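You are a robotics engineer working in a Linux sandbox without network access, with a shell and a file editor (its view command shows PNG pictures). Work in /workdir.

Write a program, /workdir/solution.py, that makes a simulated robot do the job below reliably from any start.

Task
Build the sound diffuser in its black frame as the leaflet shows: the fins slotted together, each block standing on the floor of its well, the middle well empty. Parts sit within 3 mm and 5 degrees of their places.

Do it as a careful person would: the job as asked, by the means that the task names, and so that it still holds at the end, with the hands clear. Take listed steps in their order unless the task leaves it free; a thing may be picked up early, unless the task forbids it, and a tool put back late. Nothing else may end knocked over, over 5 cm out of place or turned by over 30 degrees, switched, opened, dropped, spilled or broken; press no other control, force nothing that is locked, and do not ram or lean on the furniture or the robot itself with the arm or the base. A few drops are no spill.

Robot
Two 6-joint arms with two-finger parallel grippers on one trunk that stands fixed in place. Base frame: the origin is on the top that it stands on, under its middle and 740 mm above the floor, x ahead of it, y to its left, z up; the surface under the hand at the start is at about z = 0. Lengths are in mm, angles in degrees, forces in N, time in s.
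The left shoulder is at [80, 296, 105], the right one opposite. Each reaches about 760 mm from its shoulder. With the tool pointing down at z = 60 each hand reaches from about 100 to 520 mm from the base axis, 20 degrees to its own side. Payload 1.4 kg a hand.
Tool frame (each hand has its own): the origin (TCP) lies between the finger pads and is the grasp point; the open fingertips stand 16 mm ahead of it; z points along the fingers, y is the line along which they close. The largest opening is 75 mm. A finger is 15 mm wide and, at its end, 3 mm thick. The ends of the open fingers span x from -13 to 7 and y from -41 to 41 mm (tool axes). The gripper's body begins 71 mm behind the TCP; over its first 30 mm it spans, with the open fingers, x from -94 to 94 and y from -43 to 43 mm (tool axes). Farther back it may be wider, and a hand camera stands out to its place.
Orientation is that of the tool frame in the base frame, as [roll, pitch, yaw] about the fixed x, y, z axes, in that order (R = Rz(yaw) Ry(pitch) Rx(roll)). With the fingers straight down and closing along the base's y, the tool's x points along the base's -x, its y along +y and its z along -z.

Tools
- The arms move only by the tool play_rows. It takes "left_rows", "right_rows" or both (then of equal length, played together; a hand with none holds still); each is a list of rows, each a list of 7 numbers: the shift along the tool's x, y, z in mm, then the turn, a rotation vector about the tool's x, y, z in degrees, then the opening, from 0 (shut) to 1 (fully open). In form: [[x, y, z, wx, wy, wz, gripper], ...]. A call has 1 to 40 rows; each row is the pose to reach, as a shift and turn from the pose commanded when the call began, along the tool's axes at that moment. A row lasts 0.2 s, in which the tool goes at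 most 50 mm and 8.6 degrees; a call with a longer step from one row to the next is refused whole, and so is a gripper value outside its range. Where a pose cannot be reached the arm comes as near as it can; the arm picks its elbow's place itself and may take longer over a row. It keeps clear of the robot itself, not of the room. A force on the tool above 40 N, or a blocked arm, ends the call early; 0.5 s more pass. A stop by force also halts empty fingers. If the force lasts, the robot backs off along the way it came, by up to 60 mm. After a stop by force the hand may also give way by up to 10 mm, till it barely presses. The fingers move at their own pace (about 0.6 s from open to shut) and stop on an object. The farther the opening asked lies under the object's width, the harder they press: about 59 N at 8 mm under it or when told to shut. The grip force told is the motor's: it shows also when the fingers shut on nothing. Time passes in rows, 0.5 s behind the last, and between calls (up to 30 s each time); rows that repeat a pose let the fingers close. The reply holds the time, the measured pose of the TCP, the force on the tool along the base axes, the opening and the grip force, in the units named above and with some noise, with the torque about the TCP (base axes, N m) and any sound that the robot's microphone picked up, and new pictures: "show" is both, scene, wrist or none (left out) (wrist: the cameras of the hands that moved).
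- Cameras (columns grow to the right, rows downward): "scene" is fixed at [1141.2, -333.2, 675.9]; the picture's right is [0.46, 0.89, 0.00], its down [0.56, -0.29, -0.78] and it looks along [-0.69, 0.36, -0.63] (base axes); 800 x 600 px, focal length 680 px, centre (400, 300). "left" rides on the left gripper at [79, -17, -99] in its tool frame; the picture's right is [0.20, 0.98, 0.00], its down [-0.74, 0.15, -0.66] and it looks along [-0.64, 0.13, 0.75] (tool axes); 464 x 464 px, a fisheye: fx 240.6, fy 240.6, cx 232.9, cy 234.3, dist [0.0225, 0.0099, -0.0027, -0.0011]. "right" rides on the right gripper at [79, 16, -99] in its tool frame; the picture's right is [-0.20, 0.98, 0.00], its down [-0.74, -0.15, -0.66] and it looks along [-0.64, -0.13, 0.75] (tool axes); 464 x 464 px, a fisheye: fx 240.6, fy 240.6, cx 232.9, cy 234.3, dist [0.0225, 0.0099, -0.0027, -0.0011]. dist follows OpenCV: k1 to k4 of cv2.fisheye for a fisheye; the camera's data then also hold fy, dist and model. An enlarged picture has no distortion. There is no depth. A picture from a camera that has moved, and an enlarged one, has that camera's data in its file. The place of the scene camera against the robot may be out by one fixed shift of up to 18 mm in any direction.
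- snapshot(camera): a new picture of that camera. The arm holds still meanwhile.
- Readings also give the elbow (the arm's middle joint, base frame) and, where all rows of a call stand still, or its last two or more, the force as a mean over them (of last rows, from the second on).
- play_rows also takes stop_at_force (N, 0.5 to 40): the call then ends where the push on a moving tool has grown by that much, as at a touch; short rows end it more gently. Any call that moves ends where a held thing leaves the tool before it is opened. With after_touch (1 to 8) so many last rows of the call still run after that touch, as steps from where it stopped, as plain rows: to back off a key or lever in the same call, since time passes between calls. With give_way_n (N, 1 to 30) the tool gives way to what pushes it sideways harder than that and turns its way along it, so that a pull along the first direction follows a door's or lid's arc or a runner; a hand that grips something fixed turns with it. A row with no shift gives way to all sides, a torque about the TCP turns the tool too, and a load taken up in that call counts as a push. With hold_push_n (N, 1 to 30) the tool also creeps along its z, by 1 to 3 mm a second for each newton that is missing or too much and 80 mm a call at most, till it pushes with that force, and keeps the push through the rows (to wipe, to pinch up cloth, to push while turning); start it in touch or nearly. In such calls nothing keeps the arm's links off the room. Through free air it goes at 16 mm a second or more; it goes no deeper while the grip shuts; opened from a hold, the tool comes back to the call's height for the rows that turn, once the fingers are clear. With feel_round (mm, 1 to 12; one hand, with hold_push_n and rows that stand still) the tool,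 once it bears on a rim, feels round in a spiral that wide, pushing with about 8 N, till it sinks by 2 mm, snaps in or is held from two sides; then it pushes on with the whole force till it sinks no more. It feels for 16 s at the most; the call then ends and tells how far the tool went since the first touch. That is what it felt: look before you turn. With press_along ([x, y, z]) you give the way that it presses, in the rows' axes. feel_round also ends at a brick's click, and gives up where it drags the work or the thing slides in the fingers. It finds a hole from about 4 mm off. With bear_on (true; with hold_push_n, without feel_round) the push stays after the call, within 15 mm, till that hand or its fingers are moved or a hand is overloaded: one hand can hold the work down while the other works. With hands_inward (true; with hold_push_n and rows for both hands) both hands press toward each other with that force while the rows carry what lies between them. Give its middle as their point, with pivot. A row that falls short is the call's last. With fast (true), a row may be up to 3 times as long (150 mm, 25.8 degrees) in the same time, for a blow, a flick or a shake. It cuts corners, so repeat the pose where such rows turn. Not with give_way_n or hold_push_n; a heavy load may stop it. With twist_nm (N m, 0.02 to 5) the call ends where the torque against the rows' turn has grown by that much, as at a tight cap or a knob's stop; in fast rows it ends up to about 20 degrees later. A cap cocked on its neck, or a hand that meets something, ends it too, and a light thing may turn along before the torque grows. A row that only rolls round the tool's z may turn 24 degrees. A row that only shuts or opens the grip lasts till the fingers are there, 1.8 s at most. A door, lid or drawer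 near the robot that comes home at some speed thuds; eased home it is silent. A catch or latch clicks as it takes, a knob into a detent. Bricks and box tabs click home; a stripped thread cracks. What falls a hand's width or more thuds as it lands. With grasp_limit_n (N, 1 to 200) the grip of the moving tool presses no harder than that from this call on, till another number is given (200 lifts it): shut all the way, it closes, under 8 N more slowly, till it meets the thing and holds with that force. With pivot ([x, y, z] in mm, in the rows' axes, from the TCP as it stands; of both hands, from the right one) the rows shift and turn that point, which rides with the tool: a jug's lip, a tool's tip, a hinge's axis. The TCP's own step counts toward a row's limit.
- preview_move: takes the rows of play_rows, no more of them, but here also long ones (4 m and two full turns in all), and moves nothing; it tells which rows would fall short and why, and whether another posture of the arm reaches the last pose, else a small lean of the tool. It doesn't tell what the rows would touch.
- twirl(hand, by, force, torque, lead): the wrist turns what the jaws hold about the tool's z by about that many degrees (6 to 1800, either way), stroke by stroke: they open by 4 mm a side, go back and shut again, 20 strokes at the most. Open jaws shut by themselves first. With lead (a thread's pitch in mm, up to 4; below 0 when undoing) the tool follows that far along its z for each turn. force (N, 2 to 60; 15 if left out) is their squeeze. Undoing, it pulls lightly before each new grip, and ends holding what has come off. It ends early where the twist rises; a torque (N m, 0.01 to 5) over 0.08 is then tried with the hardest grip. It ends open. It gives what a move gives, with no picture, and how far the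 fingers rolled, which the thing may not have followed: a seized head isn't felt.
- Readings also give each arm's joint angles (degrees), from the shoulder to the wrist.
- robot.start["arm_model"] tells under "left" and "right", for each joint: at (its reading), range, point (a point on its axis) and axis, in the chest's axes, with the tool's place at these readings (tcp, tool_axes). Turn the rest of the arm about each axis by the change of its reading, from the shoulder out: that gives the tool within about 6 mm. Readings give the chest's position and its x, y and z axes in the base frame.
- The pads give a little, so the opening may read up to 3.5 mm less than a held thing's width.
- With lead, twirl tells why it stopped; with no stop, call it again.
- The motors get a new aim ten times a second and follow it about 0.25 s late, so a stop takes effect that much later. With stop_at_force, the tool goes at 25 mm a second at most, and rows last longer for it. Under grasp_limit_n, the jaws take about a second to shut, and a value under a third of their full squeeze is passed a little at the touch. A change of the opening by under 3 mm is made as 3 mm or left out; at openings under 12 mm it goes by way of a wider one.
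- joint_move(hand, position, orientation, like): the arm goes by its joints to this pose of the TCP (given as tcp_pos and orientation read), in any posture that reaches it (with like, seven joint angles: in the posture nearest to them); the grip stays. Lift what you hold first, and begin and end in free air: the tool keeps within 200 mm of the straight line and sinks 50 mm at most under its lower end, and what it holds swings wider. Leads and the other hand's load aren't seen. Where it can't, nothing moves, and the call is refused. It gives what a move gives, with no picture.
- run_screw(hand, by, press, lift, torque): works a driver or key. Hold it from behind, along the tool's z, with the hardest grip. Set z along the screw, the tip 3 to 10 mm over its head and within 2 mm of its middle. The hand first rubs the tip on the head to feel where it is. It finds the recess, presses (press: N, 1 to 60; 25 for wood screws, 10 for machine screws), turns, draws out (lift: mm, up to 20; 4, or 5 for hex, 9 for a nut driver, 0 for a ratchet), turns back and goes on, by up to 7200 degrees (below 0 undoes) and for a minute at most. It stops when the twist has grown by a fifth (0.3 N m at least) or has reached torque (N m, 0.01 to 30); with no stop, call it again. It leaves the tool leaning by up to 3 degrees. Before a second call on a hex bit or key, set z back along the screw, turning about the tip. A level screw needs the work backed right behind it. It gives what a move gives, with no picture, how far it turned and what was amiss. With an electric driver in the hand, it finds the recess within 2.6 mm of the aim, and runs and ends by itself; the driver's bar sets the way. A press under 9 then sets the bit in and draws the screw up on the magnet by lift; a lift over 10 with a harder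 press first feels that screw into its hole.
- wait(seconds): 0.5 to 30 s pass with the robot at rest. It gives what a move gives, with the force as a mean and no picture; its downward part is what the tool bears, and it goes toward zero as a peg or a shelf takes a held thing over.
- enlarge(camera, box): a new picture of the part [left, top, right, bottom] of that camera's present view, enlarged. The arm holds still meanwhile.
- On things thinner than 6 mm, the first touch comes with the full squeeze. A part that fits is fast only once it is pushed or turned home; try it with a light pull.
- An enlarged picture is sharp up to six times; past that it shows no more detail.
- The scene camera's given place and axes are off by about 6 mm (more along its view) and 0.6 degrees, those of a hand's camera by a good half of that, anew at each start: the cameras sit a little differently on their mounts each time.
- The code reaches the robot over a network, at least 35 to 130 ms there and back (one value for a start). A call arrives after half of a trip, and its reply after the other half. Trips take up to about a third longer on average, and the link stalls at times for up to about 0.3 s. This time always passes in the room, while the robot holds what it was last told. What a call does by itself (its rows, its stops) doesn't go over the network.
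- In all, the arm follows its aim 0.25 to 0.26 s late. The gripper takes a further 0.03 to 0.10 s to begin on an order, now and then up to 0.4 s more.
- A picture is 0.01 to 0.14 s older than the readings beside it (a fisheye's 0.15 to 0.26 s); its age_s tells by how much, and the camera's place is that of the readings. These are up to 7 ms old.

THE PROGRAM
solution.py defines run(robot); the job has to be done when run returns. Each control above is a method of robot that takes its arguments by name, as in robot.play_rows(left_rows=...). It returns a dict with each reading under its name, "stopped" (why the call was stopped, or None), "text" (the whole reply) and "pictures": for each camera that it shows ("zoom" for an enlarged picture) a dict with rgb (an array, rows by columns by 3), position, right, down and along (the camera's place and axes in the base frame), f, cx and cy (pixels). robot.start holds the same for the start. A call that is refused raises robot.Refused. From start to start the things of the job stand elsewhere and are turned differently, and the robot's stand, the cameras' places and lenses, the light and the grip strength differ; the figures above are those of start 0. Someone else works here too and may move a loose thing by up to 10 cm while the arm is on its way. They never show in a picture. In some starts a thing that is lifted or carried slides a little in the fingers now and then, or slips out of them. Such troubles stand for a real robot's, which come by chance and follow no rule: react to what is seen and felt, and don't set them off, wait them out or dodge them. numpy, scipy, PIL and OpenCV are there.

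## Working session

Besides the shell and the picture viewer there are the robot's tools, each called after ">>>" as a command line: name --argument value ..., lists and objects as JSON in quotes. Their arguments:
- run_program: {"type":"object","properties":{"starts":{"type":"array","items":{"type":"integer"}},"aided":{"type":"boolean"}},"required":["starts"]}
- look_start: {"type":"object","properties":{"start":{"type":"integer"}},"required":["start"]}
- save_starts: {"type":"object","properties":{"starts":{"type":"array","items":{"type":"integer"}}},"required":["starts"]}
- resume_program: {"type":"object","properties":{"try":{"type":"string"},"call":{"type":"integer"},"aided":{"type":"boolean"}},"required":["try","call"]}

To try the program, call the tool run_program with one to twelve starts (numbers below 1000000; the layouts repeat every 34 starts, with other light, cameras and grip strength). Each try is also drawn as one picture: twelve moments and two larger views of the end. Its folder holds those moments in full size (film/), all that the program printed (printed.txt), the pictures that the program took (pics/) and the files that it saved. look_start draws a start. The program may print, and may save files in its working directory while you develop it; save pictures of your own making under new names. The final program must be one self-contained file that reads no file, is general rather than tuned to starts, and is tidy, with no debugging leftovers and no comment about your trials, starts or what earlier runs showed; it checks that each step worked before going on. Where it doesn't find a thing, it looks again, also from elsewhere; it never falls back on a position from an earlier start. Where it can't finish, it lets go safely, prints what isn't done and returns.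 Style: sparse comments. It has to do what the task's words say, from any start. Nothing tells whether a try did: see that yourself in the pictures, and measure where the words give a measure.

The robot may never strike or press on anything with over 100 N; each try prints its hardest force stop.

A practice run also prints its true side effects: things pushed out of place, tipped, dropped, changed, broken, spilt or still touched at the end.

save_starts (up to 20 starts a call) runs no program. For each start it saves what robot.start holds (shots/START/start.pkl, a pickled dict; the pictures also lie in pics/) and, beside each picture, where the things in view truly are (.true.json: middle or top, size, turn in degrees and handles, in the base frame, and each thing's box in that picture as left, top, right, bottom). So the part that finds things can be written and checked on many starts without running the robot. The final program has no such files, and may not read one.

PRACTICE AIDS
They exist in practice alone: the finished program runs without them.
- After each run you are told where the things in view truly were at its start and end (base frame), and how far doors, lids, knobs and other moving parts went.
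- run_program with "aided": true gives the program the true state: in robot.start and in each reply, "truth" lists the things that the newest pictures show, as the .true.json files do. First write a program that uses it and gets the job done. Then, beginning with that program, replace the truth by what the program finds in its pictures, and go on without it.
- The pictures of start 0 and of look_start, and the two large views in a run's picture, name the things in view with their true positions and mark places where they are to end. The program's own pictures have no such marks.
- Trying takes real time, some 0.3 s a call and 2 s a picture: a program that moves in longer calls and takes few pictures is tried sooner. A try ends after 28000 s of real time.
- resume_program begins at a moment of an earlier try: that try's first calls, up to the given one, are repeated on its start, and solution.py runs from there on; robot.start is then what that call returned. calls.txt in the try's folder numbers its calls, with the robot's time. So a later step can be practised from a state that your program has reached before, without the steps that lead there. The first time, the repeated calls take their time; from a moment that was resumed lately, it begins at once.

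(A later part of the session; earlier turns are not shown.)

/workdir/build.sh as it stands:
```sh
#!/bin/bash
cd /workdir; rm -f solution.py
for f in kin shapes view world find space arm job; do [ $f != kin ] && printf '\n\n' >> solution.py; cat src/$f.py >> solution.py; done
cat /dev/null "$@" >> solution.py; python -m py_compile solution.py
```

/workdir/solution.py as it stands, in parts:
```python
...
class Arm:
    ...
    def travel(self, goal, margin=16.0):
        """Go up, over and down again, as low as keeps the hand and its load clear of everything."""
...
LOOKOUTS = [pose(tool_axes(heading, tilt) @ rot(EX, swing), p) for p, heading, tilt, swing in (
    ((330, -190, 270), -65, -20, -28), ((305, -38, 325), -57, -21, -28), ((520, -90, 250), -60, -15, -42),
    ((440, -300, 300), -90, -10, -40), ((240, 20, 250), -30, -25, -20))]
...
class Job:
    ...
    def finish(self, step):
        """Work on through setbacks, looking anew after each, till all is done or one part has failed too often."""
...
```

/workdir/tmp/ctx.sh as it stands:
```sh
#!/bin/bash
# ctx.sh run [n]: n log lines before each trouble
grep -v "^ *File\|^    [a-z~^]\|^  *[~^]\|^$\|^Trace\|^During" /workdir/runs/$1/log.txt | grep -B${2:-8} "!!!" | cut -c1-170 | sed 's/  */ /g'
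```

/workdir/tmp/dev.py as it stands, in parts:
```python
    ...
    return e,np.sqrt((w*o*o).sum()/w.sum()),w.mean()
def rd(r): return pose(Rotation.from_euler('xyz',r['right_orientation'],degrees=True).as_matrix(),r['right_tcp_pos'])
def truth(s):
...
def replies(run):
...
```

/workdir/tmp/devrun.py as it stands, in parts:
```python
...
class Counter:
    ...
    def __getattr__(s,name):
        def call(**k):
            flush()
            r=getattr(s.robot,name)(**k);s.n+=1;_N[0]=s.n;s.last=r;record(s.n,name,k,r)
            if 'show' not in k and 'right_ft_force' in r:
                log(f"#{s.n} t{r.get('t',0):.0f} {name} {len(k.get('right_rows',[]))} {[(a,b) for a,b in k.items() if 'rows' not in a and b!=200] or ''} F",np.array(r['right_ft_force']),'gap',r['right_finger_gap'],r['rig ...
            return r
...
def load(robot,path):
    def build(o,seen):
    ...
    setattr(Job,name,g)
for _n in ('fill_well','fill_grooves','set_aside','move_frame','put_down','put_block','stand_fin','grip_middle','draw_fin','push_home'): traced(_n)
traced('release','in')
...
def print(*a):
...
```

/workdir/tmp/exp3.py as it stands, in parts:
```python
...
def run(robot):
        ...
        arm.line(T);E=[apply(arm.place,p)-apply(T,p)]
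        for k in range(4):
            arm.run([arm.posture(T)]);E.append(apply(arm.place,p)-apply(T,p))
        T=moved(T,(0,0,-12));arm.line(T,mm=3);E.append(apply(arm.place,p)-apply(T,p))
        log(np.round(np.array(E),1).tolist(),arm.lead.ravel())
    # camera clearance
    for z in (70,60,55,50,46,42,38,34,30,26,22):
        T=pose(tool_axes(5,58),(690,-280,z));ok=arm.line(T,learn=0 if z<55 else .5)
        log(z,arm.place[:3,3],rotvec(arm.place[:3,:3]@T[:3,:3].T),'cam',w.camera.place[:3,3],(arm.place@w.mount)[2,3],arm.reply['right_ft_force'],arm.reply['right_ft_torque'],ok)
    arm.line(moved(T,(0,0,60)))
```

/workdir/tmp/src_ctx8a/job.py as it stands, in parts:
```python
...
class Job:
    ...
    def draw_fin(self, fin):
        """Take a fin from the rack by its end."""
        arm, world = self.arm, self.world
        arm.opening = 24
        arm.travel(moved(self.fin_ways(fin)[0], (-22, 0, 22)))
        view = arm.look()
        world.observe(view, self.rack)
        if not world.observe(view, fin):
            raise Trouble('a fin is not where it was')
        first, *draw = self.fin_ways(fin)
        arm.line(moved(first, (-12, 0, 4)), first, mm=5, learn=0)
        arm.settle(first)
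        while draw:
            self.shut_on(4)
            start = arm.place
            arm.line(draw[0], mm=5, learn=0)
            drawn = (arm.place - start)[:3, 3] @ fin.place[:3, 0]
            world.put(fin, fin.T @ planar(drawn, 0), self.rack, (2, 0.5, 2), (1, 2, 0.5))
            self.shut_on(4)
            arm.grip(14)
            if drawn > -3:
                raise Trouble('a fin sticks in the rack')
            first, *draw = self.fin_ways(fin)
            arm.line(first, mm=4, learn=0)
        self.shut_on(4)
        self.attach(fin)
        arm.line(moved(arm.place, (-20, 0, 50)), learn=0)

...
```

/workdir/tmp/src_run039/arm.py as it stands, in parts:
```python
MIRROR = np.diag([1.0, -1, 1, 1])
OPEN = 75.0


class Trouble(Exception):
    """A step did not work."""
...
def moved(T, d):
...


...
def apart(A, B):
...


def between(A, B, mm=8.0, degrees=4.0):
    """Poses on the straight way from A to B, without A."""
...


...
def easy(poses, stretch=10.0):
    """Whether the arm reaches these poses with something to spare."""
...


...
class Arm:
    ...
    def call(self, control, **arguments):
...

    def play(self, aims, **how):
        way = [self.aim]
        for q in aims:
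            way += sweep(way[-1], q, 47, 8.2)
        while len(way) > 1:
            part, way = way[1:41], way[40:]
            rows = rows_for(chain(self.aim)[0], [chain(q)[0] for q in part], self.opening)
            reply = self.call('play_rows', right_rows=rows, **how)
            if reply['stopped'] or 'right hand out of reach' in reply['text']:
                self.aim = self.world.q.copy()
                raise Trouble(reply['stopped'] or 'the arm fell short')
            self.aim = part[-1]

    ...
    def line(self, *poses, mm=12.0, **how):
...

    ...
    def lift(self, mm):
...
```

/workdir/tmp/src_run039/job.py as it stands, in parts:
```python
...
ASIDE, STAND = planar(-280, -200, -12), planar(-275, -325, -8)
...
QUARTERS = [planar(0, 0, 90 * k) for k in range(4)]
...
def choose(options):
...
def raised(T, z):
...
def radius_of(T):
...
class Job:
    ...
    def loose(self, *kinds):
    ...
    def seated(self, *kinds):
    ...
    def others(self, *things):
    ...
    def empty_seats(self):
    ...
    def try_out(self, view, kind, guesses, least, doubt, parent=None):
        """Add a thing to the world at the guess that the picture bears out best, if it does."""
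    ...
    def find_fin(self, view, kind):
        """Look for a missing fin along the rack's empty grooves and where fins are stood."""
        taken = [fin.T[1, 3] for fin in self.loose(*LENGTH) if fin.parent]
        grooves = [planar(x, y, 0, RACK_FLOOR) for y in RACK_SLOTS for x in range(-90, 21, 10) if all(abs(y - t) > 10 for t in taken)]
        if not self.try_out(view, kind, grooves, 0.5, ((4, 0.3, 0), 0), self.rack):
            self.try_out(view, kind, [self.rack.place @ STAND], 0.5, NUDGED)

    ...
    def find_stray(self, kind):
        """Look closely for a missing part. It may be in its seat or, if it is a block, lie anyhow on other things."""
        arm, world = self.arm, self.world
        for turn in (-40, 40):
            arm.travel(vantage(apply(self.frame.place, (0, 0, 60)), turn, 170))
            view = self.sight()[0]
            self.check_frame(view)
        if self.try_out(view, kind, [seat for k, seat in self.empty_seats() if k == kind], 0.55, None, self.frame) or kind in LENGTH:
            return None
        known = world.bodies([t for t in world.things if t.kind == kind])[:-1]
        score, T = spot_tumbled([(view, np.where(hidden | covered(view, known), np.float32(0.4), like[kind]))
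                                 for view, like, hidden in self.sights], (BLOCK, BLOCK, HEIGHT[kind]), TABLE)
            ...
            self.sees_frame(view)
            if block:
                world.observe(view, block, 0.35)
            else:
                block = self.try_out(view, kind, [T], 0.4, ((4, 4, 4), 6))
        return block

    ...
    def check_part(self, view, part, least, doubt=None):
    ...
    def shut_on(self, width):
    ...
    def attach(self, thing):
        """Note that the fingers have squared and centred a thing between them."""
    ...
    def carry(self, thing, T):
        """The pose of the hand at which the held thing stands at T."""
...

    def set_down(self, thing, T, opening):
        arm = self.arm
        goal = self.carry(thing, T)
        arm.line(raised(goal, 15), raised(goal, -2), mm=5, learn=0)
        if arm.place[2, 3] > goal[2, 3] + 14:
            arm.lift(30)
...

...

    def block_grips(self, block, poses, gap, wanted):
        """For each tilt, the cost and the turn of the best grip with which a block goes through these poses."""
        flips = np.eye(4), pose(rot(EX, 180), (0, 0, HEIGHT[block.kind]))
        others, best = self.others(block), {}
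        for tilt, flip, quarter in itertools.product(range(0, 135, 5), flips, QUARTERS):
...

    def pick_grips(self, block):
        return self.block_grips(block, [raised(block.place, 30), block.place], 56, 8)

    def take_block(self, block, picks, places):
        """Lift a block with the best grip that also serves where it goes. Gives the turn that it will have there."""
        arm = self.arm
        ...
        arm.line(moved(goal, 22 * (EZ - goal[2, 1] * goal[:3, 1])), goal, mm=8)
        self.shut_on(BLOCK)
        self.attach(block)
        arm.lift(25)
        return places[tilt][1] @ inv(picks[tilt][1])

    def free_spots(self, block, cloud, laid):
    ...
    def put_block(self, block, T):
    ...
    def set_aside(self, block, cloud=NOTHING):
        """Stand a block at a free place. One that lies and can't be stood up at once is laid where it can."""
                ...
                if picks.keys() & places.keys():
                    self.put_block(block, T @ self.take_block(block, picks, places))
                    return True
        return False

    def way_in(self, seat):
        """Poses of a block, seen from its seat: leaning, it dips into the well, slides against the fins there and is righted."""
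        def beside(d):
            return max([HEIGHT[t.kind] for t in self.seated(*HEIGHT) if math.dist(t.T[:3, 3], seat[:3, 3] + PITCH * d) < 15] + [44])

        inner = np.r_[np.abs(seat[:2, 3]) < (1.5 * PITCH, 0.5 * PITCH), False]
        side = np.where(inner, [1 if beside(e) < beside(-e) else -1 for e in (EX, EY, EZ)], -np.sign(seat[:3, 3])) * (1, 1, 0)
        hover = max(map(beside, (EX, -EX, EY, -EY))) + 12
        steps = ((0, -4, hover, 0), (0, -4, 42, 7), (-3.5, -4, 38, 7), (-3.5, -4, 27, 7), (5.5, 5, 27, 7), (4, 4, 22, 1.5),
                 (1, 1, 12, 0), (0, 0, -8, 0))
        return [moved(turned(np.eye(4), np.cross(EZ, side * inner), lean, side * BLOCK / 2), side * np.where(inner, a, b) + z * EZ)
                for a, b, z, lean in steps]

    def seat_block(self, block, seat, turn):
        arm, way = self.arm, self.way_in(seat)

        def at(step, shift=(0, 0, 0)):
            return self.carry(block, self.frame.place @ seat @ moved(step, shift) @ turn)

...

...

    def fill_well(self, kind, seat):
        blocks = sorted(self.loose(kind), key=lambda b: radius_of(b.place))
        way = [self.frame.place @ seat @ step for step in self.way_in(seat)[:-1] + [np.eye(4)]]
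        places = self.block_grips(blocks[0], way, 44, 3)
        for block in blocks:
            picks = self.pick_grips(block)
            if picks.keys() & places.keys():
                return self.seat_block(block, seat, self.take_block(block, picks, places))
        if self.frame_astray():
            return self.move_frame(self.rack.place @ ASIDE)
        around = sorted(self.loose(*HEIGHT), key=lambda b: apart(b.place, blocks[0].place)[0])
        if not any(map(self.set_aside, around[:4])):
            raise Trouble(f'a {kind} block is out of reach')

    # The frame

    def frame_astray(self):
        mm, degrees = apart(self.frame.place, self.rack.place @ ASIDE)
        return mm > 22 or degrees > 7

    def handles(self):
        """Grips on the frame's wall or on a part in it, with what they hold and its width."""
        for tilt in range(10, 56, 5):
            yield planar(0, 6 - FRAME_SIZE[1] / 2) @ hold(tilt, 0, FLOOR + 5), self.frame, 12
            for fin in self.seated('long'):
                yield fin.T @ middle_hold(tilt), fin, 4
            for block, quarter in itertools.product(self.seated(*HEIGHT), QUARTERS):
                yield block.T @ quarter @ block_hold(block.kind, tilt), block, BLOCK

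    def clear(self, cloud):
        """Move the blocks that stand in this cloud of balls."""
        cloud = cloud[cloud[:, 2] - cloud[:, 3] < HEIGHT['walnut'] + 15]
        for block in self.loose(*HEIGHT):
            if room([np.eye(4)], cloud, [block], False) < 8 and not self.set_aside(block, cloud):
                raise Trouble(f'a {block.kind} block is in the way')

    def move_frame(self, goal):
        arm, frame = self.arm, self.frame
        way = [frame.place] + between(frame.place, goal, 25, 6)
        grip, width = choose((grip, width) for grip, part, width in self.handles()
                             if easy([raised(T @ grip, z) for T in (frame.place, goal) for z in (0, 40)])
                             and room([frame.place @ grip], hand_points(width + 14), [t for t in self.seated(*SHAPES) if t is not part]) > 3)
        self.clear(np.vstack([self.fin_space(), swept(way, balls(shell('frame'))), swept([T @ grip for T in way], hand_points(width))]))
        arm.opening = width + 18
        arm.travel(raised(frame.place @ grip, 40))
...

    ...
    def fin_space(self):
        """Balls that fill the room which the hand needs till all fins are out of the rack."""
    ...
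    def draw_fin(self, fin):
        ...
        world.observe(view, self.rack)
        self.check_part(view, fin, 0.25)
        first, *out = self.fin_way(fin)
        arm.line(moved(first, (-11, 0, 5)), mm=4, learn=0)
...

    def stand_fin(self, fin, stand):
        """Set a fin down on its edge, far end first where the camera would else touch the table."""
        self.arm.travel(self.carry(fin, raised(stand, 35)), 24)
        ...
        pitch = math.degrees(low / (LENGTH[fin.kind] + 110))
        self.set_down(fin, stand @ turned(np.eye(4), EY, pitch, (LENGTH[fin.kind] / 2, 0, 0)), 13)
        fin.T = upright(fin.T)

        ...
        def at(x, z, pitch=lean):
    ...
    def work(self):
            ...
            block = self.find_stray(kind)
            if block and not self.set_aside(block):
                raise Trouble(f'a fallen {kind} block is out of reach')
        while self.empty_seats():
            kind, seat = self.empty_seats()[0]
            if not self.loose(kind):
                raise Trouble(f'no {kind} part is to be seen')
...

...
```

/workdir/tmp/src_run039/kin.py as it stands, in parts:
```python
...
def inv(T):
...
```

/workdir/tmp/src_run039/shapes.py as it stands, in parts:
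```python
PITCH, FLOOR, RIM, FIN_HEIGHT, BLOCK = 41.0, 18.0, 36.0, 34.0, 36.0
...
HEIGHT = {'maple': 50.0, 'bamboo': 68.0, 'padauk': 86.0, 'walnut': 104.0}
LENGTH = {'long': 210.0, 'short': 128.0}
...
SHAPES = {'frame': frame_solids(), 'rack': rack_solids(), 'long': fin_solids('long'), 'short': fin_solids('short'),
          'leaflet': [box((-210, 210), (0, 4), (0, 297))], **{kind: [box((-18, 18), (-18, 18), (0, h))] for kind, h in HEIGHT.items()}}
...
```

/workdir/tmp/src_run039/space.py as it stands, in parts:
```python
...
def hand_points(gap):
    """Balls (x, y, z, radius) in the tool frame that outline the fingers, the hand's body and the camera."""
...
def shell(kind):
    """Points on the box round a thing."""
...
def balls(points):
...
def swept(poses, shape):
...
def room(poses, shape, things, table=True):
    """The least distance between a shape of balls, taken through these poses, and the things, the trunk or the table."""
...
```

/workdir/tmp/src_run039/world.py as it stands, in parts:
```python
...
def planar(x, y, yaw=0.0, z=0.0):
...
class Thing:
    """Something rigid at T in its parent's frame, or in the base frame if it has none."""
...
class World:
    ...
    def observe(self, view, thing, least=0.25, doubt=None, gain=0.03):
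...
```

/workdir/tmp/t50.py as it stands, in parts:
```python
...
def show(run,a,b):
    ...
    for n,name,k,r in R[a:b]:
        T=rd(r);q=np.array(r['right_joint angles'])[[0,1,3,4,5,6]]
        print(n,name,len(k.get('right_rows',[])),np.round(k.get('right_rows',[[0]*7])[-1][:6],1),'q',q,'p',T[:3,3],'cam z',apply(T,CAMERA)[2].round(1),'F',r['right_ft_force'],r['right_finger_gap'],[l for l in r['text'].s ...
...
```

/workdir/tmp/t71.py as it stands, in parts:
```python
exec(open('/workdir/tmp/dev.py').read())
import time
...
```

```bash
cd /workdir && tmp/ctx.sh 039_start149 16 | head -60; tmp/ctx.sh 039_start150 14 | head -64; python tmp/t72.py 038 039 2>&1 | tail -30 | cut -c1-200
```

```text
 fit rack q0.47 n328 [-0.41 -2.6 -0.01] [ 0.23 -0.13 -0.29]
 fit long q0.46 n28 [-0. -0.05 -0.03] [ 0.01 -0.04 0.01]
#20 t43 play_rows 6 F [-4.3 -1.9 1.5] gap 22.8 0.0 
 line to [645.3 32.1 41.66] miss [-1.47 2.8 4.22] [ 0.29 -0.36 0.21]
#21 t45 play_rows 8 F [-6.7 -4.3 -0.9] gap 22.8 0.1 
 line to [656.3 32.1 36.66] miss [-0.75 -1.02 2.11] [ 0.34 -0.51 -0.19]
 crept miss [-0.75 -1.02 2.11] [ 0.34 -0.51 -0.19] stretch 8.0
#22 t46 play_rows 1 F [-2.2 -0.2 1.4] gap 3.1 57.5 
#23 t50 play_rows 16 F [ 6.5 4.3 -1.3] gap 3.1 57.3 
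 line to [616.25 33.06 95.62] miss [ 0.19 -5.07 -12.02] [-0.92 1.4 -0.12]
=== stand_fin ('long', array([720.52, 26.18, 48.26])) [ 482.1 -347.25 0. ]
#24 t55 play_rows 21 F [-1.2 1.3 3.6] gap 3.1 57.3 
#25 t57 play_rows 8 F [-7. 1. 11.7] gap 3.1 56.8 
 line to [ 378.84 -331.71 33.49] miss [11.74 -1.07 19.75] [-0.52 -4.09 0.15]
#26 t58 play_rows 3 F [ 0. -1. -4.] gap 3.1 56.7 
 line to [ 390.59 -332.78 83.24] miss [-1.46 -0.3 0.42] [-0.01 -0. -0.17]
!!! TROUBLE Trouble('something is in the way') g:1731 fill_grooves:1555 g:1731 stand_fin:1499 set_down:1260
--
 fit long q0.66 n175 [-0.37 0.37 0.34] [0.2 0.02 0.03]
 fit long? q0.66 n175 [-0.46 0.41 0.53] [0.18 0.03 0.03]
=== saved 65 in
=== fill_grooves long [ 0. -20.5 18. ]
=== draw_fin ('long', array([760.42, 69.43, 5. ]))
#66 t132 play_rows 13 F [-12.4 -9. -0.2] gap 23.8 0.1 
#67 look at [632.22 64.23 62.21]
 fit rack q0.49 n302 [-0.37 -0.68 0.45] [ 0.26 -0.26 0.08]
 fit long q0.53 n21 [-0.49 0.12 0.1 ] [0.07 0.03 0.08]
#68 t135 play_rows 6 F [-1.9 0. 0.2] gap 23.8 0.0 
 line to [641. 67.41 43.29] miss [-1.92 2.99 2. ] [ 0.2 -0.28 0.03]
#69 t137 play_rows 7 F [-6.7 -4.7 -0.4] gap 23.8 0.1 
 line to [652. 67.41 38.29] miss [-0.93 -0.27 2.03] [ 0.26 -0.27 0. ]
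 crept miss [-0.93 -0.27 2.03] [ 0.26 -0.27 0. ] stretch 6.5
#70 t138 play_rows 1 F [-5.3 -1.8 0.3] gap 3.7 56.9 
#71 t140 play_rows 19 F [ 0.1 -0.5 0. ] gap 0.0 43.5 stopped in row 7 (right hand): the held thing left the tool; the commanded pose is now the measured one
!!! TROUBLE Trouble('stopped in row 7 (right hand): the held thing left the tool; the commanded pose is now the measured one') draw_fin:1492 line:1684 line:945 run:928 pl
--
 seek long False 2 0 0 0 0 0 0 0 0 0 0 0 16 18 20 20 21 24 25 28 30 0 0 0 from [-90. 57. 5.] to [-90. 57. 5.] [0. 0. 0.]
 seek long False 0 from [ 481.31 -348.14 0. ] to [ 481.31 -348.14 0. ] [ 0. 0. -8.58]
=== survey missing ['long'] not upright [] frame [ 477.12 -230.65]
=== saved 86 survey
=== find_stray long
#87 t176 play_rows 14 F [-7.8 -1.2 -7.5] gap 24.1 0.2 
#88 look at [ 466.46 -241.49 247.93]
 fit hand q0.24 n86 [-0.01 0.01 0.02] [-0.12 0. 0.1 ]
 fit frame q0.64 n308 [ 1.34 -1.46 0.81] [-0.22 0.04 -0.08]
 fit frame? q0.64 n308 [ 1.62 -1.54 0.69] [-0.19 0.18 -0.11]
#89 t181 play_rows 15 F [8. 0.6 6.3] gap 24.1 0.1 
#90 look at [ 460.56 -242.91 246.98]
 fit hand q0.51 n86 [-0.57 -0.36 0.31] [-0.24 -0.23 -0.02]
 fit frame q0.62 n400 [0.23 1.68 0.5 ] [-0.02 0.03 -0.04]
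 fit frame? q0.62 n400 [0.22 1.7 0.47] [-0.12 0.02 -0.07]
 seek long False 2 from [ 0. -20.5 18. ] to [ 0. -20.5 18. ] [0. 0. 0.]
!!! TROUBLE Trouble('no long part is to be seen') finish:1621 work:1594
--
 seek long False 0 0 0 0 0 0 0 0 0 0 0 0 15 20 20 23 20 24 27 29 0 0 0 0 from [-90. 57. 5.] to [-90. 57. 5.] [0. 0. 0.]
 seek long False 0 from [ 481.84 -348.12 0. ] to [ 481.84 -348.12 0. ] [ 0. 0. -8.54]
=== survey missing ['long'] not upright [] frame [ 477.2 -230.5]
=== saved 104 survey
=== find_stray long
#105 t216 play_rows 14 F [0.2 1. 1.1] gap 36.0 0.0 
 line to [630.49 37.99 41.7 ] miss [-1.42 3.67 4.26] [ 0.32 -0.41 0.05]
#41 t92 play_rows 8 F [-7.7 -5.6 -1. ] gap 22.7 0.1 
 line to [641.49 37.99 36.7 ] miss [0.52 0.02 2.75] [ 0.35 -0.34 -0.25]
#42 t93 play_rows 4 F [-5.8 -4.5 -0.7] gap 22.7 0.1 
 crept miss [ 0.27 -0.4 1.9 ] [-0.02 -0.21 -0.08] stretch 8.1
#43 t94 play_rows 1 F [-6.9 -4.5 0. ] gap 3.0 52.6 
#44 t98 play_rows 15 F [ 6.4 4.4 -0.3] gap 3.0 52.9 
 line to [610.49 37.99 95.7 ] miss [ 0.23 -4.48 -8.83] [-0.8 1.06 0.06]
=== stand_fin ('long', array([714.27, 32.3 , 51.41])) [ 467.96 -342.67 0. ]
#45 t103 play_rows 22 F [-1. 1.8 4.3] gap 3.0 52.5 
#46 t106 play_rows 9 F [-2.3 2.5 6.1] gap 3.0 53.2 
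 line to [ 365.18 -327.38 33.54] miss [14.89 -0.78 20.74] [-0.25 -5.21 0.01]
#47 t107 play_rows 3 F [ 2.4 1.5 -4.2] gap 3.0 53.3 
 line to [ 380.07 -328.16 84.28] miss [-2.52 0.6 0.76] [0.06 0.12 0.13]
!!! TROUBLE Trouble('something is in the way') g:1731 fill_grooves:1555 g:1731 stand_fin:1499 set_down:1260
--
 fit short q0.40 n39 [0.17 0.12 0.01] [ 0.06 0.04 -0. ]
#183 t366 play_rows 4 F [-4.9 -2.4 -1.3] gap 24.0 0.1 
 line to [670.35 -1.52 41.54] miss [0.84 4.75 5.04] [ 0.45 -0.83 0.43]
#184 t368 play_rows 8 F [-2. -0.7 -0.3] gap 24.0 0.0 
 line to [681.35 -1.52 36.54] miss [-0.02 0.29 -1.59] [-0.07 0.05 0.16]
 crept miss [-0.02 0.29 -1.59] [-0.07 0.05 0.16] stretch 7.3
#185 t369 play_rows 1 F [-7.2 -4.2 1.4] gap 3.0 53.5 
#186 t373 play_rows 16 F [ 9.4 5. -0.2] gap 3.0 52.7 
 line to [641.3 -0.56 95.5 ] miss [-0.05 -3.8 -9.73] [-0.64 1.19 -0.1 ]
=== stand_fin ('short', array([705.09, -5.27, 54.09])) [ 467.46 -343.14 0. ]
#187 t377 play_rows 18 F [0.1 1.6 3.8] gap 3.0 53.2 
#188 t379 play_rows 7 F [-0.4 1.1 3.8] gap 3.0 53.4 
 line to [ 404.77 -333.89 32.25] miss [11.26 -0.61 14.19] [-0.34 -3.66 0.17]
#189 t380 play_rows 1 F [0.1 0.2 0.4] gap 13.0 0.0 
!!! TROUBLE Trouble('the arm fell short') g:1731 stand_fin:1499 set_down:1262 grip:976 play:913
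--
 fit padauk q0.00 n0 [0. 0. 0.] [0. 0. 0.]
 fit padauk q0.00 n0 [0. 0. 0.] [0. 0. 0.]
 fit walnut q0.00 n0 [0. 0. 0.] [0. 0. 0.]
 fit walnut q0.00 n0 [0. 0. 0.] [0. 0. 0.]
 fit walnut q0.00 n0 [0. 0. 0.] [0. 0. 0.]
 fit walnut q0.00 n0 [0. 0. 0.] [0. 0. 0.]
=== survey missing [] not upright [('short', array([558.09, -58.07, 198.21]))] frame [ 461.56 -219.99]
=== saved 199 survey
=== put_down ('short', array([558.09, -58.07, 198.21]))
=== stand_fin ('short', array([558.09, -58.07, 198.21])) [ 467.55 -343.26 0. ]
#200 t407 play_rows 19 F [-1.2 1.2 1.6] gap 2.7 53.6 
#201 t409 play_rows 7 F [-1.3 0.6 5.5] gap 2.7 52.2 
 line to [ 404.86 -334.01 32.25] miss [10.87 -0.82 15.71] [-0.42 -3.85 0.05]
#202 t410 play_rows 1 F [ 0.3 1.3 -0.5] gap 12.7 0.1 
!!! TROUBLE Trouble('the arm fell short') g:1731 stand_fin:1499 set_down:1262 grip:976 play:913
--
=== survey missing ['short'] not upright [] frame [ 461.65 -220.19]
=== saved 217 survey
=== find_stray short
#218 t447 play_rows 14 F [-6.5 -1.3 -6.1] gap 24.0 0.1 
#219 look at [ 453.36 -232.54 248.43]
 fit hand q0.28 n95 [-0.35 0.3 0.15] [-0.26 0.13 0.1 ]
 fit frame q0.62 n592 [ 1.57 -2.85 0.63] [-0.15 -0.1 -0.28]
 fit frame? q0.62 n593 [ 1.58 -2.83 0.6 ] [-0.07 -0.06 -0.29]
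#220 t452 play_rows 15 F [-1.9 -0.4 -2.8] gap 24.0 0.1 
#221 look at [ 456.45 -233.88 247.33]
 fit hand q0.45 n95 [-0.78 -0.51 0.33] [-0.2 -0.38 -0.15]
 fit frame q0.59 n642 [0.39 0.42 1.54] [-0.02 -0.06 -0.05]
 fit frame? q0.60 n649 [0.42 0.46 1.46] [-0.04 -0.05 -0.05]
 seek short False 10 from [-61.5 0. 18. ] to [-61.5 0. 18. ] [ 0. 0. 90.]
!!! TROUBLE Trouble('no short part is to be seen') finish:1621 work:1594
--
121 l c1 g3.4 d-10 s2 | l c1 g4.4 d-6 s1 | s c2 g3.1 d-8 s3 | s c2 g3.1 d-6 s2 | s c2 g3.1 d-8 s2 | s c1 g3.7 d-7 s2
122 l c2 g3.2 d-7 s3 | l c2 g3.8 d-12 s2 | s c2 g3.0 d-6 s4 | s c1 g3.0 d-7 s7 | s c-3 g3.2 d-7 s1 | s c3 g3.2 d-6 s1
124 l c1 g3.0 d-12 s3 | l c-3 g3.6 d-11 s3 | s c2 g3.0 d-8 s4 | s c-3 g3.0 d-9 s5 | s c-2 g3.3 d-8 s3 | s c1 g3.3 d-6 s3
125 l c-7 g3.2 d-7 s1 | l c2 g4.1 d1 s2 | s c2 g3.1 d-4 s4 | s c1 g3.1 d-5 s4 | s c2 g3.1 d-9 s3 | s c2 g3.2 d-8 s4
126 l c1 g2.9 d-7 s2 | l c2 g3.6 d-7 s2 | s c2 g3.1 d-3 s4 | s c-6 g3.1 d-6 s1 | s c-4 g3.1 d-5 s2 | s c-10 g3.4 d-6 s3
127 l c-9 g3.2 d-5 s2 | l c2 g3.2 d-10 s2 | s c1 g3.2 d-6 s4 | s c1 g3.1 d-9 s3 | s c1 g3.2 d-9 s3 | s c0 g3.1 d-8 s3
128 l c1 g3.2 d-7 s4 | l c2 g3.7 d-11 s3 | s c2 g3.0 d-7 s3 | s c-1 g3.0 d-4 s2 | s c1 g3.0 d-6 s3 | s c2 g3.0 d-8 s2
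129 l c2 g2.9 d-10 s2 | l c2 g3.5 d-7 s2 | s c2 g3.2 d-9 s3 | s c2 g2.9 d-9 s4 | s c0 g3.2 d-8 s3 | s c2 g3.2 d-6 s3
130 l c2 g3.0 d-11 s3 | l c2 g3.2 d-7 s2 | s c2 g3.0 d-6 s4 | s c2 g3.2 d-7 s4 | s c-7 g3.2 d-7 s3 | s c-3 g3.0 d-7 s2
131 l c-1 g3.2 d-9 s4 | l c-0 g4.0 d-8 s3 | s c2 g3.2 d-7 s4 | s c2 g3.2 d-6 s8 | s c-3 g3.2 d-5 s2 | s c2 g3.2 d-4 s3
132 l c2 g3.2 d-11 s2 | l c2 g3.6 d-4 s2 | s c2 g3.0 d-5 s2 | s c2 g3.0 d-11 s2 | s c1 g3.0 d-9 s2 | s c2 g3.0 d-10 s3
134 l c1 g3.2 d-12 s4 | l c2 g4.4 d-10 s5 | s c0 g3.2 d-5 s2 | s c1 g3.2 d-7 s1 | s c0 g3.2 d-8 s2 | s c-1 g4.4 d-4 s5
136 l c2 g3.0 d-8 s2 | l c0 g3.6 d-11 s2 | s c2 g3.1 d-6 s3 | s c2 g3.0 d-8 s4 | s c0 g3.1 d-8 s3 | s c-1 g3.4 d-9 s3
137 l c2 g3.1 d-10 s2 | l c2 g4.4 d-8 s4 | s c2 g3.1 d-4 s3 | s c-3 g3.1 d-5 s2 | s c2 g3.1 d-6 s2 | s c-1 g4.8 d-3 s6
138 l c2 g3.5 d-11 s4 | l c1 g4.5 d-9 s2 | s c2 g3.0 d-6 s5 | s c1 g3.0 d-7 s3 | s c0 g3.2 d-8 s2 | s c0 g3.8 d-8 s2
139 l c2 g3.2 d-8 s5 | l c2 g3.6 d-10 s3 | s c2 g3.2 d-9 s4 | s c2 g3.2 d-12 s4 | s c1 g3.2 d-10 s2 | s c2 g3.2 d-7 s3
140 l c2 g3.1 d-6 s3 | l c2 g3.9 d-8 s3 | s c2 g3.1 d-9 s4 | s c-2 g3.2 d-8 s3 | s c2 g3.0 d-5 s3 | s c0 g3.2 d-6 s2
143 l c-1 g3.4 d-13 s4 | l c-5 g4.2 d-13 s4 | s c2 g3.0 d-5 s3 | s c1 g3.0 d-10 s2 | s c2 g3.4 d-7 s2 | s c0 g4.9 d-2 s5
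145 l c1 g3.2 d-12 s3 | X
146 l c-1 g3.0 d-6 s2 | l c-3 g3.6 d-6 s1 | s c1 g3.0 d-6 s3 | s c-5 g3.0 d-7 s1 | s c1 g3.0 d-6 s8 | s c2 g3.3 d-8 s4
147 l c-1 g3.1 d-6 s2 | l c-5 g3.9 d-4 s4 | s c3 g3.1 d-6 s5 | s c1 g3.2 d-7 s4 | s c0 g3.1 d-2 s4 | s c1 g3.2 d-5 s3
148 l c-3 g3.0 d-6 s7 | l c2 g3.6 d-7 s2 | s c2 g3.0 d-5 s4 | s c-3 g3.2 d-10 s4 | s c1 g3.0 d-7 s3 | s c-10 g3.4 d-7 s3
149 l c2 g3.1 d-12 s20 | l c2 g3.7 LOST
150 l c2 g3.0 d-9 s21 | l c2 g3.0 d-5 s4 | s c1 g3.0 d-7 s5 | s c1 g3.0 d-6 s5 | s c1 g3.0 d-6 s5 | s c-2 g3.0 d-10 s14
```

```bash
cd /workdir && python - <<'E'
exec(open('tmp/dev.py').read())
for run,ns in (('039_start149',(23,24,25,26)),('039_start150',(45,46,47,187,188,189,201,202))):
    for n,name,k,r in replies(run):
        if n in ns: print(run,n,name,r['right_joint angles'],r['right_ft_force'],r['right_ft_torque'],r['right_tcp_pos'],r['right_orientation'],[l for l in r['text'].split('\n') if 'reach' in l])
E
ls runs/039_start149/pics/*scene.png runs/039_start150/pics/*scene.png | head -12
```

```text
039_start149 23 play_rows [36.7, 58.0, 0.0, 42.1, 29.2, 119.3, 23.2] [6.5, 4.3, -1.3] [0.0, 0.0, 0.04] [617.1, 33.5, 85.9] [177.9, 56.4, 178.3] []
039_start149 24 play_rows [-4.2, -22.6, 0.0, 153.9, -9.4, 92.1, 2.9] [-1.2, 1.3, 3.6] [0.03, 0.03, -0.07] [382.0, -327.7, 68.2] [177.4, 58.1, 170.2] []
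039_start149 25 play_rows [-4.1, -17.0, 0.0, 158.0, -22.3, 92.5, 2.8] [-7.0, 1.0, 11.7] [0.14, 0.31, 0.03] [392.1, -329.3, 51.1] [177.5, 61.3, 170.1] []
039_start149 26 play_rows [-4.2, -22.9, 0.0, 153.2, -11.6, 92.7, 2.8] [0.0, -1.0, -4.0] [-0.02, -0.06, 0.03] [391.4, -329.8, 82.1] [177.5, 61.4, 169.9] []
039_start150 45 play_rows [-3.2, -27.2, 0.0, 155.2, -10.5, 93.3, 1.4] [-1.0, 1.8, 4.3] [-0.01, 0.12, -0.08] [381.1, -326.4, 86.2] [-179.3, 62.5, 173.8] []
039_start150 46 play_rows [-3.2, -20.7, 0.0, 160.1, -25.5, 93.2, 1.4] [-2.3, 2.5, 6.1] [-0.02, -0.09, -0.04] [392.6, -327.0, 68.0] [-180.0, 66.2, 173.2] []
039_start150 47 play_rows [-3.2, -27.3, 0.0, 155.1, -13.9, 93.1, 1.4] [2.4, 1.5, -4.2] [-0.02, -0.09, -0.07] [390.0, -326.7, 99.2] [179.9, 66.1, 173.2] []
039_start150 187 play_rows [-4.2, -14.5, 0.0, 149.2, -16.1, 92.4, 0.7] [0.1, 1.6, 3.8] [0.05, 0.12, -0.06] [418.9, -332.4, 77.9] [-178.9, 61.5, 174.4] []
039_start150 188 play_rows [-4.4, -8.9, 0.0, 152.2, -27.2, 92.3, 0.6] [-0.4, 1.1, 3.8] [-0.03, -0.12, 0.01] [428.6, -334.2, 60.3] [-179.0, 63.9, 174.3] []
039_start150 189 play_rows [-4.3, -9.0, 0.0, 152.1, -27.7, 92.3, 0.6] [0.1, 0.2, 0.4] [0.02, 0.02, -0.02] [430.3, -334.4, 63.0] [-179.0, 64.6, 174.2] ["right hand out of reach, approached as far as the arm can: row 1 (row 1: the arm can't take that pose from this posture; short by 0.0 mm and 5.0 degrees)"]
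039_start150 201 play_rows [-4.4, -9.3, 0.0, 152.3, -27.1, 92.4, 0.6] [-1.3, 0.6, 5.5] [0.06, 0.12, 0.02] [428.1, -335.1, 61.7] [-178.8, 64.1, 174.2] []
039_start150 202 play_rows [-4.4, -9.4, 0.0, 152.2, -27.5, 92.3, 0.6] [0.3, 1.3, -0.5] [-0.03, -0.04, -0.01] [429.6, -334.7, 64.1] [-179.1, 64.7, 174.1] ["right hand out of reach, approached as far as the arm can: row 1 (row 1: the arm can't take that pose from this posture; short by 0.0 mm and 5.0 degrees)"]
runs/039_start149/pics/000_scene.png
runs/039_start149/pics/035_scene.png
runs/039_start149/pics/092_scene.png
runs/039_start149/pics/115_scene.png
runs/039_start149/pics/136_scene.png
runs/039_start149/pics/156_scene.png
runs/039_start149/pics/176_scene.png
runs/039_start149/pics/196_scene.png
runs/039_start149/pics/216_scene.png
runs/039_start150/pics/000_scene.png
runs/039_start150/pics/062_scene.png
runs/039_start150/pics/225_scene.png
```

```bash
cd /workdir && python - <<'E'
import re
p='src/job.py';s=open(p).read()
def rep(a,b,n=1):
    global s
    assert s.count(a)==n,(a,s.count(a));s=s.replace(a,b)
# (a) relabel the block when it is taken
rep('''        """Lift a block with the best grip that also serves where it goes. Gives the turn that it will have there."""''',
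    '''        """Lift a block with the best grip that also serves where it goes, and name its sides as they will stand there."""''')
rep('''        self.shut_on(BLOCK)
        self.attach(block)
        arm.lift(25)
        return places[tilt][1] @ inv(picks[tilt][1])
''','''        self.shut_on(BLOCK)
        block.T = block.T @ picks[tilt][1] @ inv(places[tilt][1])
        self.attach(block)
        arm.lift(25)
''')
rep('''                    self.put_block(block, T @ self.take_block(block, picks, places))
''','''                    self.take_block(block, picks, places)
                    self.put_block(block, T)
''')
rep("def seat_block(self, block, seat, turn):","def seat_block(self, block, seat):")
rep("self.frame.place @ seat @ moved(step, shift) @ turn)","self.frame.place @ seat @ moved(step, shift))")
# (b) light grip
rep('''    def set_down(self, thing, T, opening):
        arm = self.arm
        goal = self.carry(thing, T)
        arm.line(raised(goal, 15), raised(goal, -2), mm=5, learn=0)
''','''    def set_down(self, thing, T, opening, squeeze=FULL_SQUEEZE):
        arm = self.arm
        goal = self.carry(thing, T)
        arm.line(raised(goal, 15), raised(goal, -2), mm=5, learn=0, squeeze=squeeze)
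''')
rep('''        """Set a fin down on its edge, far end first where the camera would else touch the table."""''',
    '''        """Set a fin down on its edge, far end first where the camera would else touch the table. A light grip lets it level itself."""''')
rep("(LENGTH[fin.kind] / 2, 0, 0)), 13)","(LENGTH[fin.kind] / 2, 0, 0)), 13, 12)")
# (d)
rep('''        self.check_part(view, fin, 0.25)
        first, *out''','''        world.observe(view, fin)
        first, *out''')
# (e)
rep('''    def block_grips(self, block, poses, gap, wanted):''','''    def block_grips(self, block, poses, gap, wanted, *without):''')
rep("others, best = self.others(block), {}","others, best = self.others(block, *without), {}")
rep('''    def pick_grips(self, block):
        return self.block_grips(block, [raised(block.place, 30), block.place], 56, 8)
''','''    def pick_grips(self, block, *without):
        return self.block_grips(block, [raised(block.place, 30), block.place], 56, 8, *without)
''')
rep('''                return self.seat_block(block, seat, self.take_block(block, picks, places))
        if self.frame_astray():
            return self.move_frame(self.rack.place @ ASIDE)
        around = sorted(self.loose(*HEIGHT), key=lambda b: apart(b.place, blocks[0].place)[0])
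        if not any(map(self.set_aside, around[:4])):
            raise Trouble(f'a {kind} block is out of reach')
''','''                self.take_block(block, picks, places)
                return self.seat_block(block, seat)
        if not places and self.frame_astray():
            return self.move_frame(self.rack.place @ ASIDE)
        if not (any(map(self.set_aside, blocks)) or any(map(self.make_room, blocks))):
            raise Trouble(f'a {kind} block is out of reach')

    def make_room(self, block):
        """Move a neighbour or the frame away from a block that the fingers can't get at."""
        body = swept([block.place], balls(shell(block.kind)))
        gaps = {other: room([np.eye(4)], body, [other], False) for other in self.loose(*HEIGHT) if other is not block}
        near = sorted((other for other in gaps if gaps[other] < 70), key=gaps.get)
        if self.pick_grips(block, *near):
            return any(self.set_aside(other, body + (0, 0, 0, 70)) for other in near)
        goals = [self.frame.place @ turn @ planar(50, 0) @ inv(turn) for turn in QUARTERS]
        if self.pick_grips(block, self.frame, *near):
            self.move_frame(max(goals, key=lambda T: room([np.eye(4)], body, [Thing('frame', T)], False)), block)
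            return True
''')
rep('''    def move_frame(self, goal):
        arm, frame = self.arm, self.frame
        way = [frame.place] + between(frame.place, goal, 25, 6)
        grip, width = choose((grip, width) for grip, part, width in self.handles()
                             if easy([raised(T @ grip, z) for T in (frame.place, goal) for z in (0, 40)])
                             and room([frame.place @ grip], hand_points(width + 14), [t for t in self.seated(*SHAPES) if t is not part]) > 3)
        self.clear(np.vstack([self.fin_space(), swept(way, balls(shell('frame'))), swept([T @ grip for T in way], hand_points(width))]))
''','''    def move_frame(self, goal, *stuck):
        arm, frame = self.arm, self.frame
        way = [frame.place] + between(frame.place, goal, 25, 6)
        grip, width = choose((grip, width) for grip, part, width in self.handles()
                             if easy([raised(T @ grip, z) for T in (frame.place, goal) for z in (0, 40)])
                             and room([frame.place @ grip], hand_points(width + 14), [t for t in self.seated(*SHAPES) if t is not part]) > 3
                             and room([T @ grip for T in way], hand_points(width + 18), stuck) > 8)
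        self.clear(np.vstack([self.fin_space(), swept(way[1:], balls(shell('frame'))), swept([T @ grip for T in way], hand_points(width))]))
''')
open(p,'w').write(s)
p='src/arm.py';s=open(p).read()
rep("OPEN = 75.0\n","OPEN, FULL_SQUEEZE = 75.0, 200\n")
rep("    def play(self, aims, **how):","    def play(self, aims, squeeze=FULL_SQUEEZE, **how):")
rep("self.call('play_rows', right_rows=rows, **how)","self.call('play_rows', right_rows=rows, grasp_limit_n=squeeze, **how)")
open(p,'w').write(s)
E
cat tmp/mock.py | head -60; cat tmp/smoke.py
```

```text
"""dry run of the planning from a surveyed state: no pictures, ideal arm.  mock.py state.pkl ..."""
exec(open('/workdir/tmp/dev.py').read())
import traceback,time
class Fake:
    Refused=RuntimeError
    def __init__(s,job): s.job=job;s.T=chain(job.arm.aim)[0];s.gap=job.world.gap;s.n=0;s.t=0;s.least=99
    def reply(s):
        s.n+=1;s.t+=.7
        return dict(right_tcp_pos=s.T[:3,3],right_orientation=Rotation.from_matrix(s.T[:3,:3]).as_euler('xyz',degrees=True),right_finger_gap=s.gap,stopped=None,text='',right_gripper_force=55,right_ft_force=[0,0,0])
    def joint_move(s,**k): return s.reply()
    def play_rows(s,right_rows,**k):
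        w=right_rows[-1];s.T=s.T@pose(Rotation.from_rotvec(np.radians(w[3:6])).as_matrix(),w[:3]);s.t+=.2*len(right_rows)
        if w[6]>0: s.gap=w[6]*75
        elif s.gap>1 and s.was>0:
            p=apply(s.job.arm.place,(0,0,10));t=min(s.job.world.things,key=lambda t:room([pose(None,p)],np.zeros((1,4)),[t],False))
            s.gap=3 if t.kind in LENGTH else 11.8 if t.kind=='frame' else 35
        s.was=w[6];return s.reply()
    was=1
World.observe=World.seek=lambda *a,**k:True
Arm.look=lambda s:None;Job.sees_frame=lambda *a:True
def dry(path,verbose=False):
    job=state(path);job.arm.robot=r=Fake(job);job.arm.lead*=0;job.arm.aim=job.world.q.copy();r.T=chain(job.arm.aim)[0];t=time.process_time()
    try:
        job.work();print(path,'ok',r.n,round(r.t),'cpu',round(time.process_time()-t),np.round(apart(job.frame.place,job.home)))
    except Exception as e: print(path,len(job.empty_seats()),repr(e),' '.join(f'{f.name}:{f.lineno}' for f in traceback.extract_tb(e.__traceback__)[-4:]))
    return job
if __name__=='__main__':
    for p in sys.argv[1:]: dry(p[5:] if p.startswith('runs/') else p)
"""replay the first recorded replies through solution.py to catch name errors"""
import sys,os,pickle,cv2
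os.makedirs('/tmp/smoke',exist_ok=True);os.chdir('/tmp/smoke')
R=[]
with open('/workdir/runs/027_start7/replies.pkl','rb') as f:
    while True:
        try: n,name,k,r=pickle.load(f)
        except EOFError: break
        for p in r['pictures'].values(): p['rgb']=cv2.imdecode(p['rgb'],1)
        R.append(r)
class Robot:
    Refused=type('Refused',(Exception,),{});start=R[0];i=0
    def __getattr__(s,name):
        def call(**k):
            s.i+=1
            if s.i>=len(R): print('smoke ok');sys.exit()
            return R[s.i]
        return call
g={};exec(compile(open('/workdir/solution.py').read(),'solution.py','exec'),g);g['run'](Robot())
```

```bash
cd /workdir && python - <<'E'
import re
p='src/job.py';s=open(p).read()
def rep(a,b,n=1):
    global s
    assert s.count(a)==n,(a,s.count(a));s=s.replace(a,b)
a=s.index("    def fill_well(self, kind, seat):");b=s.index("    # The frame")
s=s[:a]+'''    def fill_well(self, kind, seat):
        for _ in range(4):
            blocks = sorted(self.loose(kind), key=lambda b: radius_of(b.place))
            way = [self.frame.place @ seat @ step for step in self.way_in(seat)[:-1] + [np.eye(4)]]
            places = self.block_grips(blocks[0], way, 44, 3)
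            for block in blocks:
                picks = self.pick_grips(block)
                if picks.keys() & places.keys():
                    self.take_block(block, picks, places)
                    return self.seat_block(block, seat)
            if self.frame_astray() and self.pick_grips(blocks[0]):
                self.move_frame(self.rack.place @ ASIDE)
            else:
                self.dig_out(blocks[0])
        raise Trouble(f'no grip brings a {kind} block into its well')

    def dig_out(self, block):
        """Set a block aside, after moving the neighbours or the frame that keep the fingers from it."""
        body = swept([block.place], balls(shell(block.kind)))

        def gap(thing):
            return room([np.eye(4)], body, [thing], False)

        for _ in range(4):
            if self.set_aside(block):
                return
            near = sorted((other for other in self.loose(*HEIGHT) if other is not block and gap(other) < 70), key=gap)
            if self.pick_grips(block, *near):
                any(self.set_aside(other, body + (0, 0, 0, 70)) for other in near)
            elif body[:, 2].min() < 8 and self.pick_grips(block, self.frame, *near):
                goals = [self.frame.place @ turn @ planar(50, 0) @ inv(turn) for turn in QUARTERS]
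                self.move_frame(max(goals, key=lambda T: gap(Thing('frame', T))), block)
        raise Trouble(f'a {block.kind} block is out of reach')

'''+s[b:]
rep('''            if block and not self.set_aside(block):
                raise Trouble(f'a fallen {kind} block is out of reach')
        while self.empty_seats():
            kind, seat = self.empty_seats()[0]
            if not''','''            if block:
                self.dig_out(block)
        for kind, seat in self.empty_seats():
            if not''')
rep('''        if not self.try_out(view, kind, grooves, 0.5, ((4, 0.3, 0), 0), self.rack):''','''        if not self.try_out(view, kind, grooves, 0.35, ((4, 0.3, 0), 0), self.rack):''')
open(p,'w').write(s)
E
sed -i "s/'draw_fin','push_home')/'draw_fin','push_home','dig_out')/" tmp/devrun.py
./build.sh tmp/devrun.py && python tmp/smoke.py && python tmp/mock.py 038_start121/state009.pkl 039_start146/state299.pkl 039_start143/state309.pkl
```

```text
smoke ok
038_start121/state009.pkl ok 253 638 cpu 14 [ 1. 13.]
039_start146/state299.pkl ok 99 274 cpu 13 [2. 1.]
039_start143/state309.pkl ok 85 241 cpu 7 [2. 8.]
```

```bash
cd /workdir && cat > tmp/resume.sh <<'E'
#!/bin/bash
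# resume.sh RUN CALL 'step expression (uses job)' [seats left at which to stop]
cd /workdir
cat > tmp/res.py <<F


def main(robot):
    job=load(robot,'$1/state$(printf %03d $2).pkl')
    rel_=Job.release
    def release(self,*a):
        rel_(self,*a)
        if len(self.empty_seats())<=${4:--1}: self.arm.travel(LOOKOUTS[0]);raise RuntimeError('enough')
    Job.release=release
    def step():
        $3
    job.finish(step);print('left',len(job.empty_seats()))
F
./build.sh tmp/devrun.py tmp/res.py
E
chmod +x tmp/resume.sh; tmp/resume.sh 039_start149 26 'fin=job.arm.load;job.stand_fin(fin,job.rack.place@STAND);job.arm.robot.snapshot(camera="scene");job.grip_middle(fin,SEATS[0][1]);job.seat_fin(fin,SEATS[0][1])' 17; tail -15 solution.py
```

```text
    else: log('===',*a);_print(*a)
_N=[0]
traced('find_stray')


def main(robot):
    job=load(robot,'039_start149/state026.pkl')
    rel_=Job.release
    def release(self,*a):
        rel_(self,*a)
        if len(self.empty_seats())<=17: self.arm.travel(LOOKOUTS[0]);raise RuntimeError('enough')
    Job.release=release
    def step():
        fin=job.arm.load;job.stand_fin(fin,job.rack.place@STAND);job.arm.robot.snapshot(camera="scene");job.grip_middle(fin,SEATS[0][1]);job.seat_fin(fin,SEATS[0][1])
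    job.finish(step);print('left',len(job.empty_seats()))
```

>>> resume_program --try "039_start149" --call 26

```text
start 149: the program ran to its end; ended at 239 s after 97 calls; force stops 0; side effects: none; picture: runs/040_start149/film.png
truly, at the start (base frame, mm): diffuser frame middle [504.0, -54.0, 18.0], turned -11.0 degrees; long fin middle [760.0, 37.0, 22.0], turned 0.0 degrees; long fin middle [760.0, 75.0, 22.0], turned 0.0 degrees; short fin middle [760.0, -115.0, 22.0], turned 0.0 degrees; short fin middle [760.0, -77.0, 22.0], turned 0.0 degrees; short fin middle [760.0, -39.0, 22.0], turned 0.0 degrees; short fin middle [760.0, -1.0, 22.0], turned 0.0 degrees; maple diffuser block middle [333.0, -147.0, 25.0], turned -11.0 degrees; maple diffuser block middle [327.0, -208.0, 25.0], turned -5.0 degrees; maple diffuser block middle [211.0, -159.0, 25.0], turned -13.0 degrees; maple diffuser block middle [335.0, -61.0, 25.0], turned 5.0 degrees; bamboo diffuser block middle [261.0, -50.0, 34.0], turned 14.0 degrees; bamboo diffuser block middle [185.0, -55.0, 34.0], turned -11.0 degrees; bamboo diffuser block middle [93.0, -118.0, 34.0], turned 40.0 degrees; padauk diffuser block middle [339.0, 24.0, 43.0], turned 9.0 degrees; padauk diffuser block middle [275.0, 41.0, 43.0], turned 2.0 degrees
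truly, at the end (base frame, mm): diffuser frame middle [481.0, -220.0, 18.0], turned -13.0 degrees; long fin middle [485.0, -200.0, 35.0], turned -13.0 degrees; long fin middle [476.0, -240.0, 35.0], turned -13.0 degrees; short fin middle [541.0, -234.0, 35.0], turned 77.0 degrees; short fin middle [760.0, -77.0, 22.0], turned 0.0 degrees; short fin middle [760.0, -39.0, 22.0], turned 0.0 degrees; short fin middle [760.0, -1.0, 22.0], turned 0.0 degrees; maple diffuser block middle [333.0, -147.0, 25.0], turned -11.0 degrees; maple diffuser block middle [327.0, -208.0, 25.0], turned -5.0 degrees; maple diffuser block middle [211.0, -159.0, 25.0], turned -13.0 degrees; maple diffuser block middle [335.0, -61.0, 25.0], turned 5.0 degrees; bamboo diffuser block middle [261.0, -50.0, 34.0], turned 14.0 degrees; bamboo diffuser block middle [185.0, -55.0, 34.0], turned -11.0 degrees; bamboo diffuser block middle [93.0, -118.0, 34.0], turned 40.0 degrees; padauk diffuser block middle [339.0, 24.0, 43.0], turned 9.0 degrees; padauk diffuser block middle [275.0, 41.0, 43.0], turned 2.0 degrees
29 Setback: something is in the way
123 END
```

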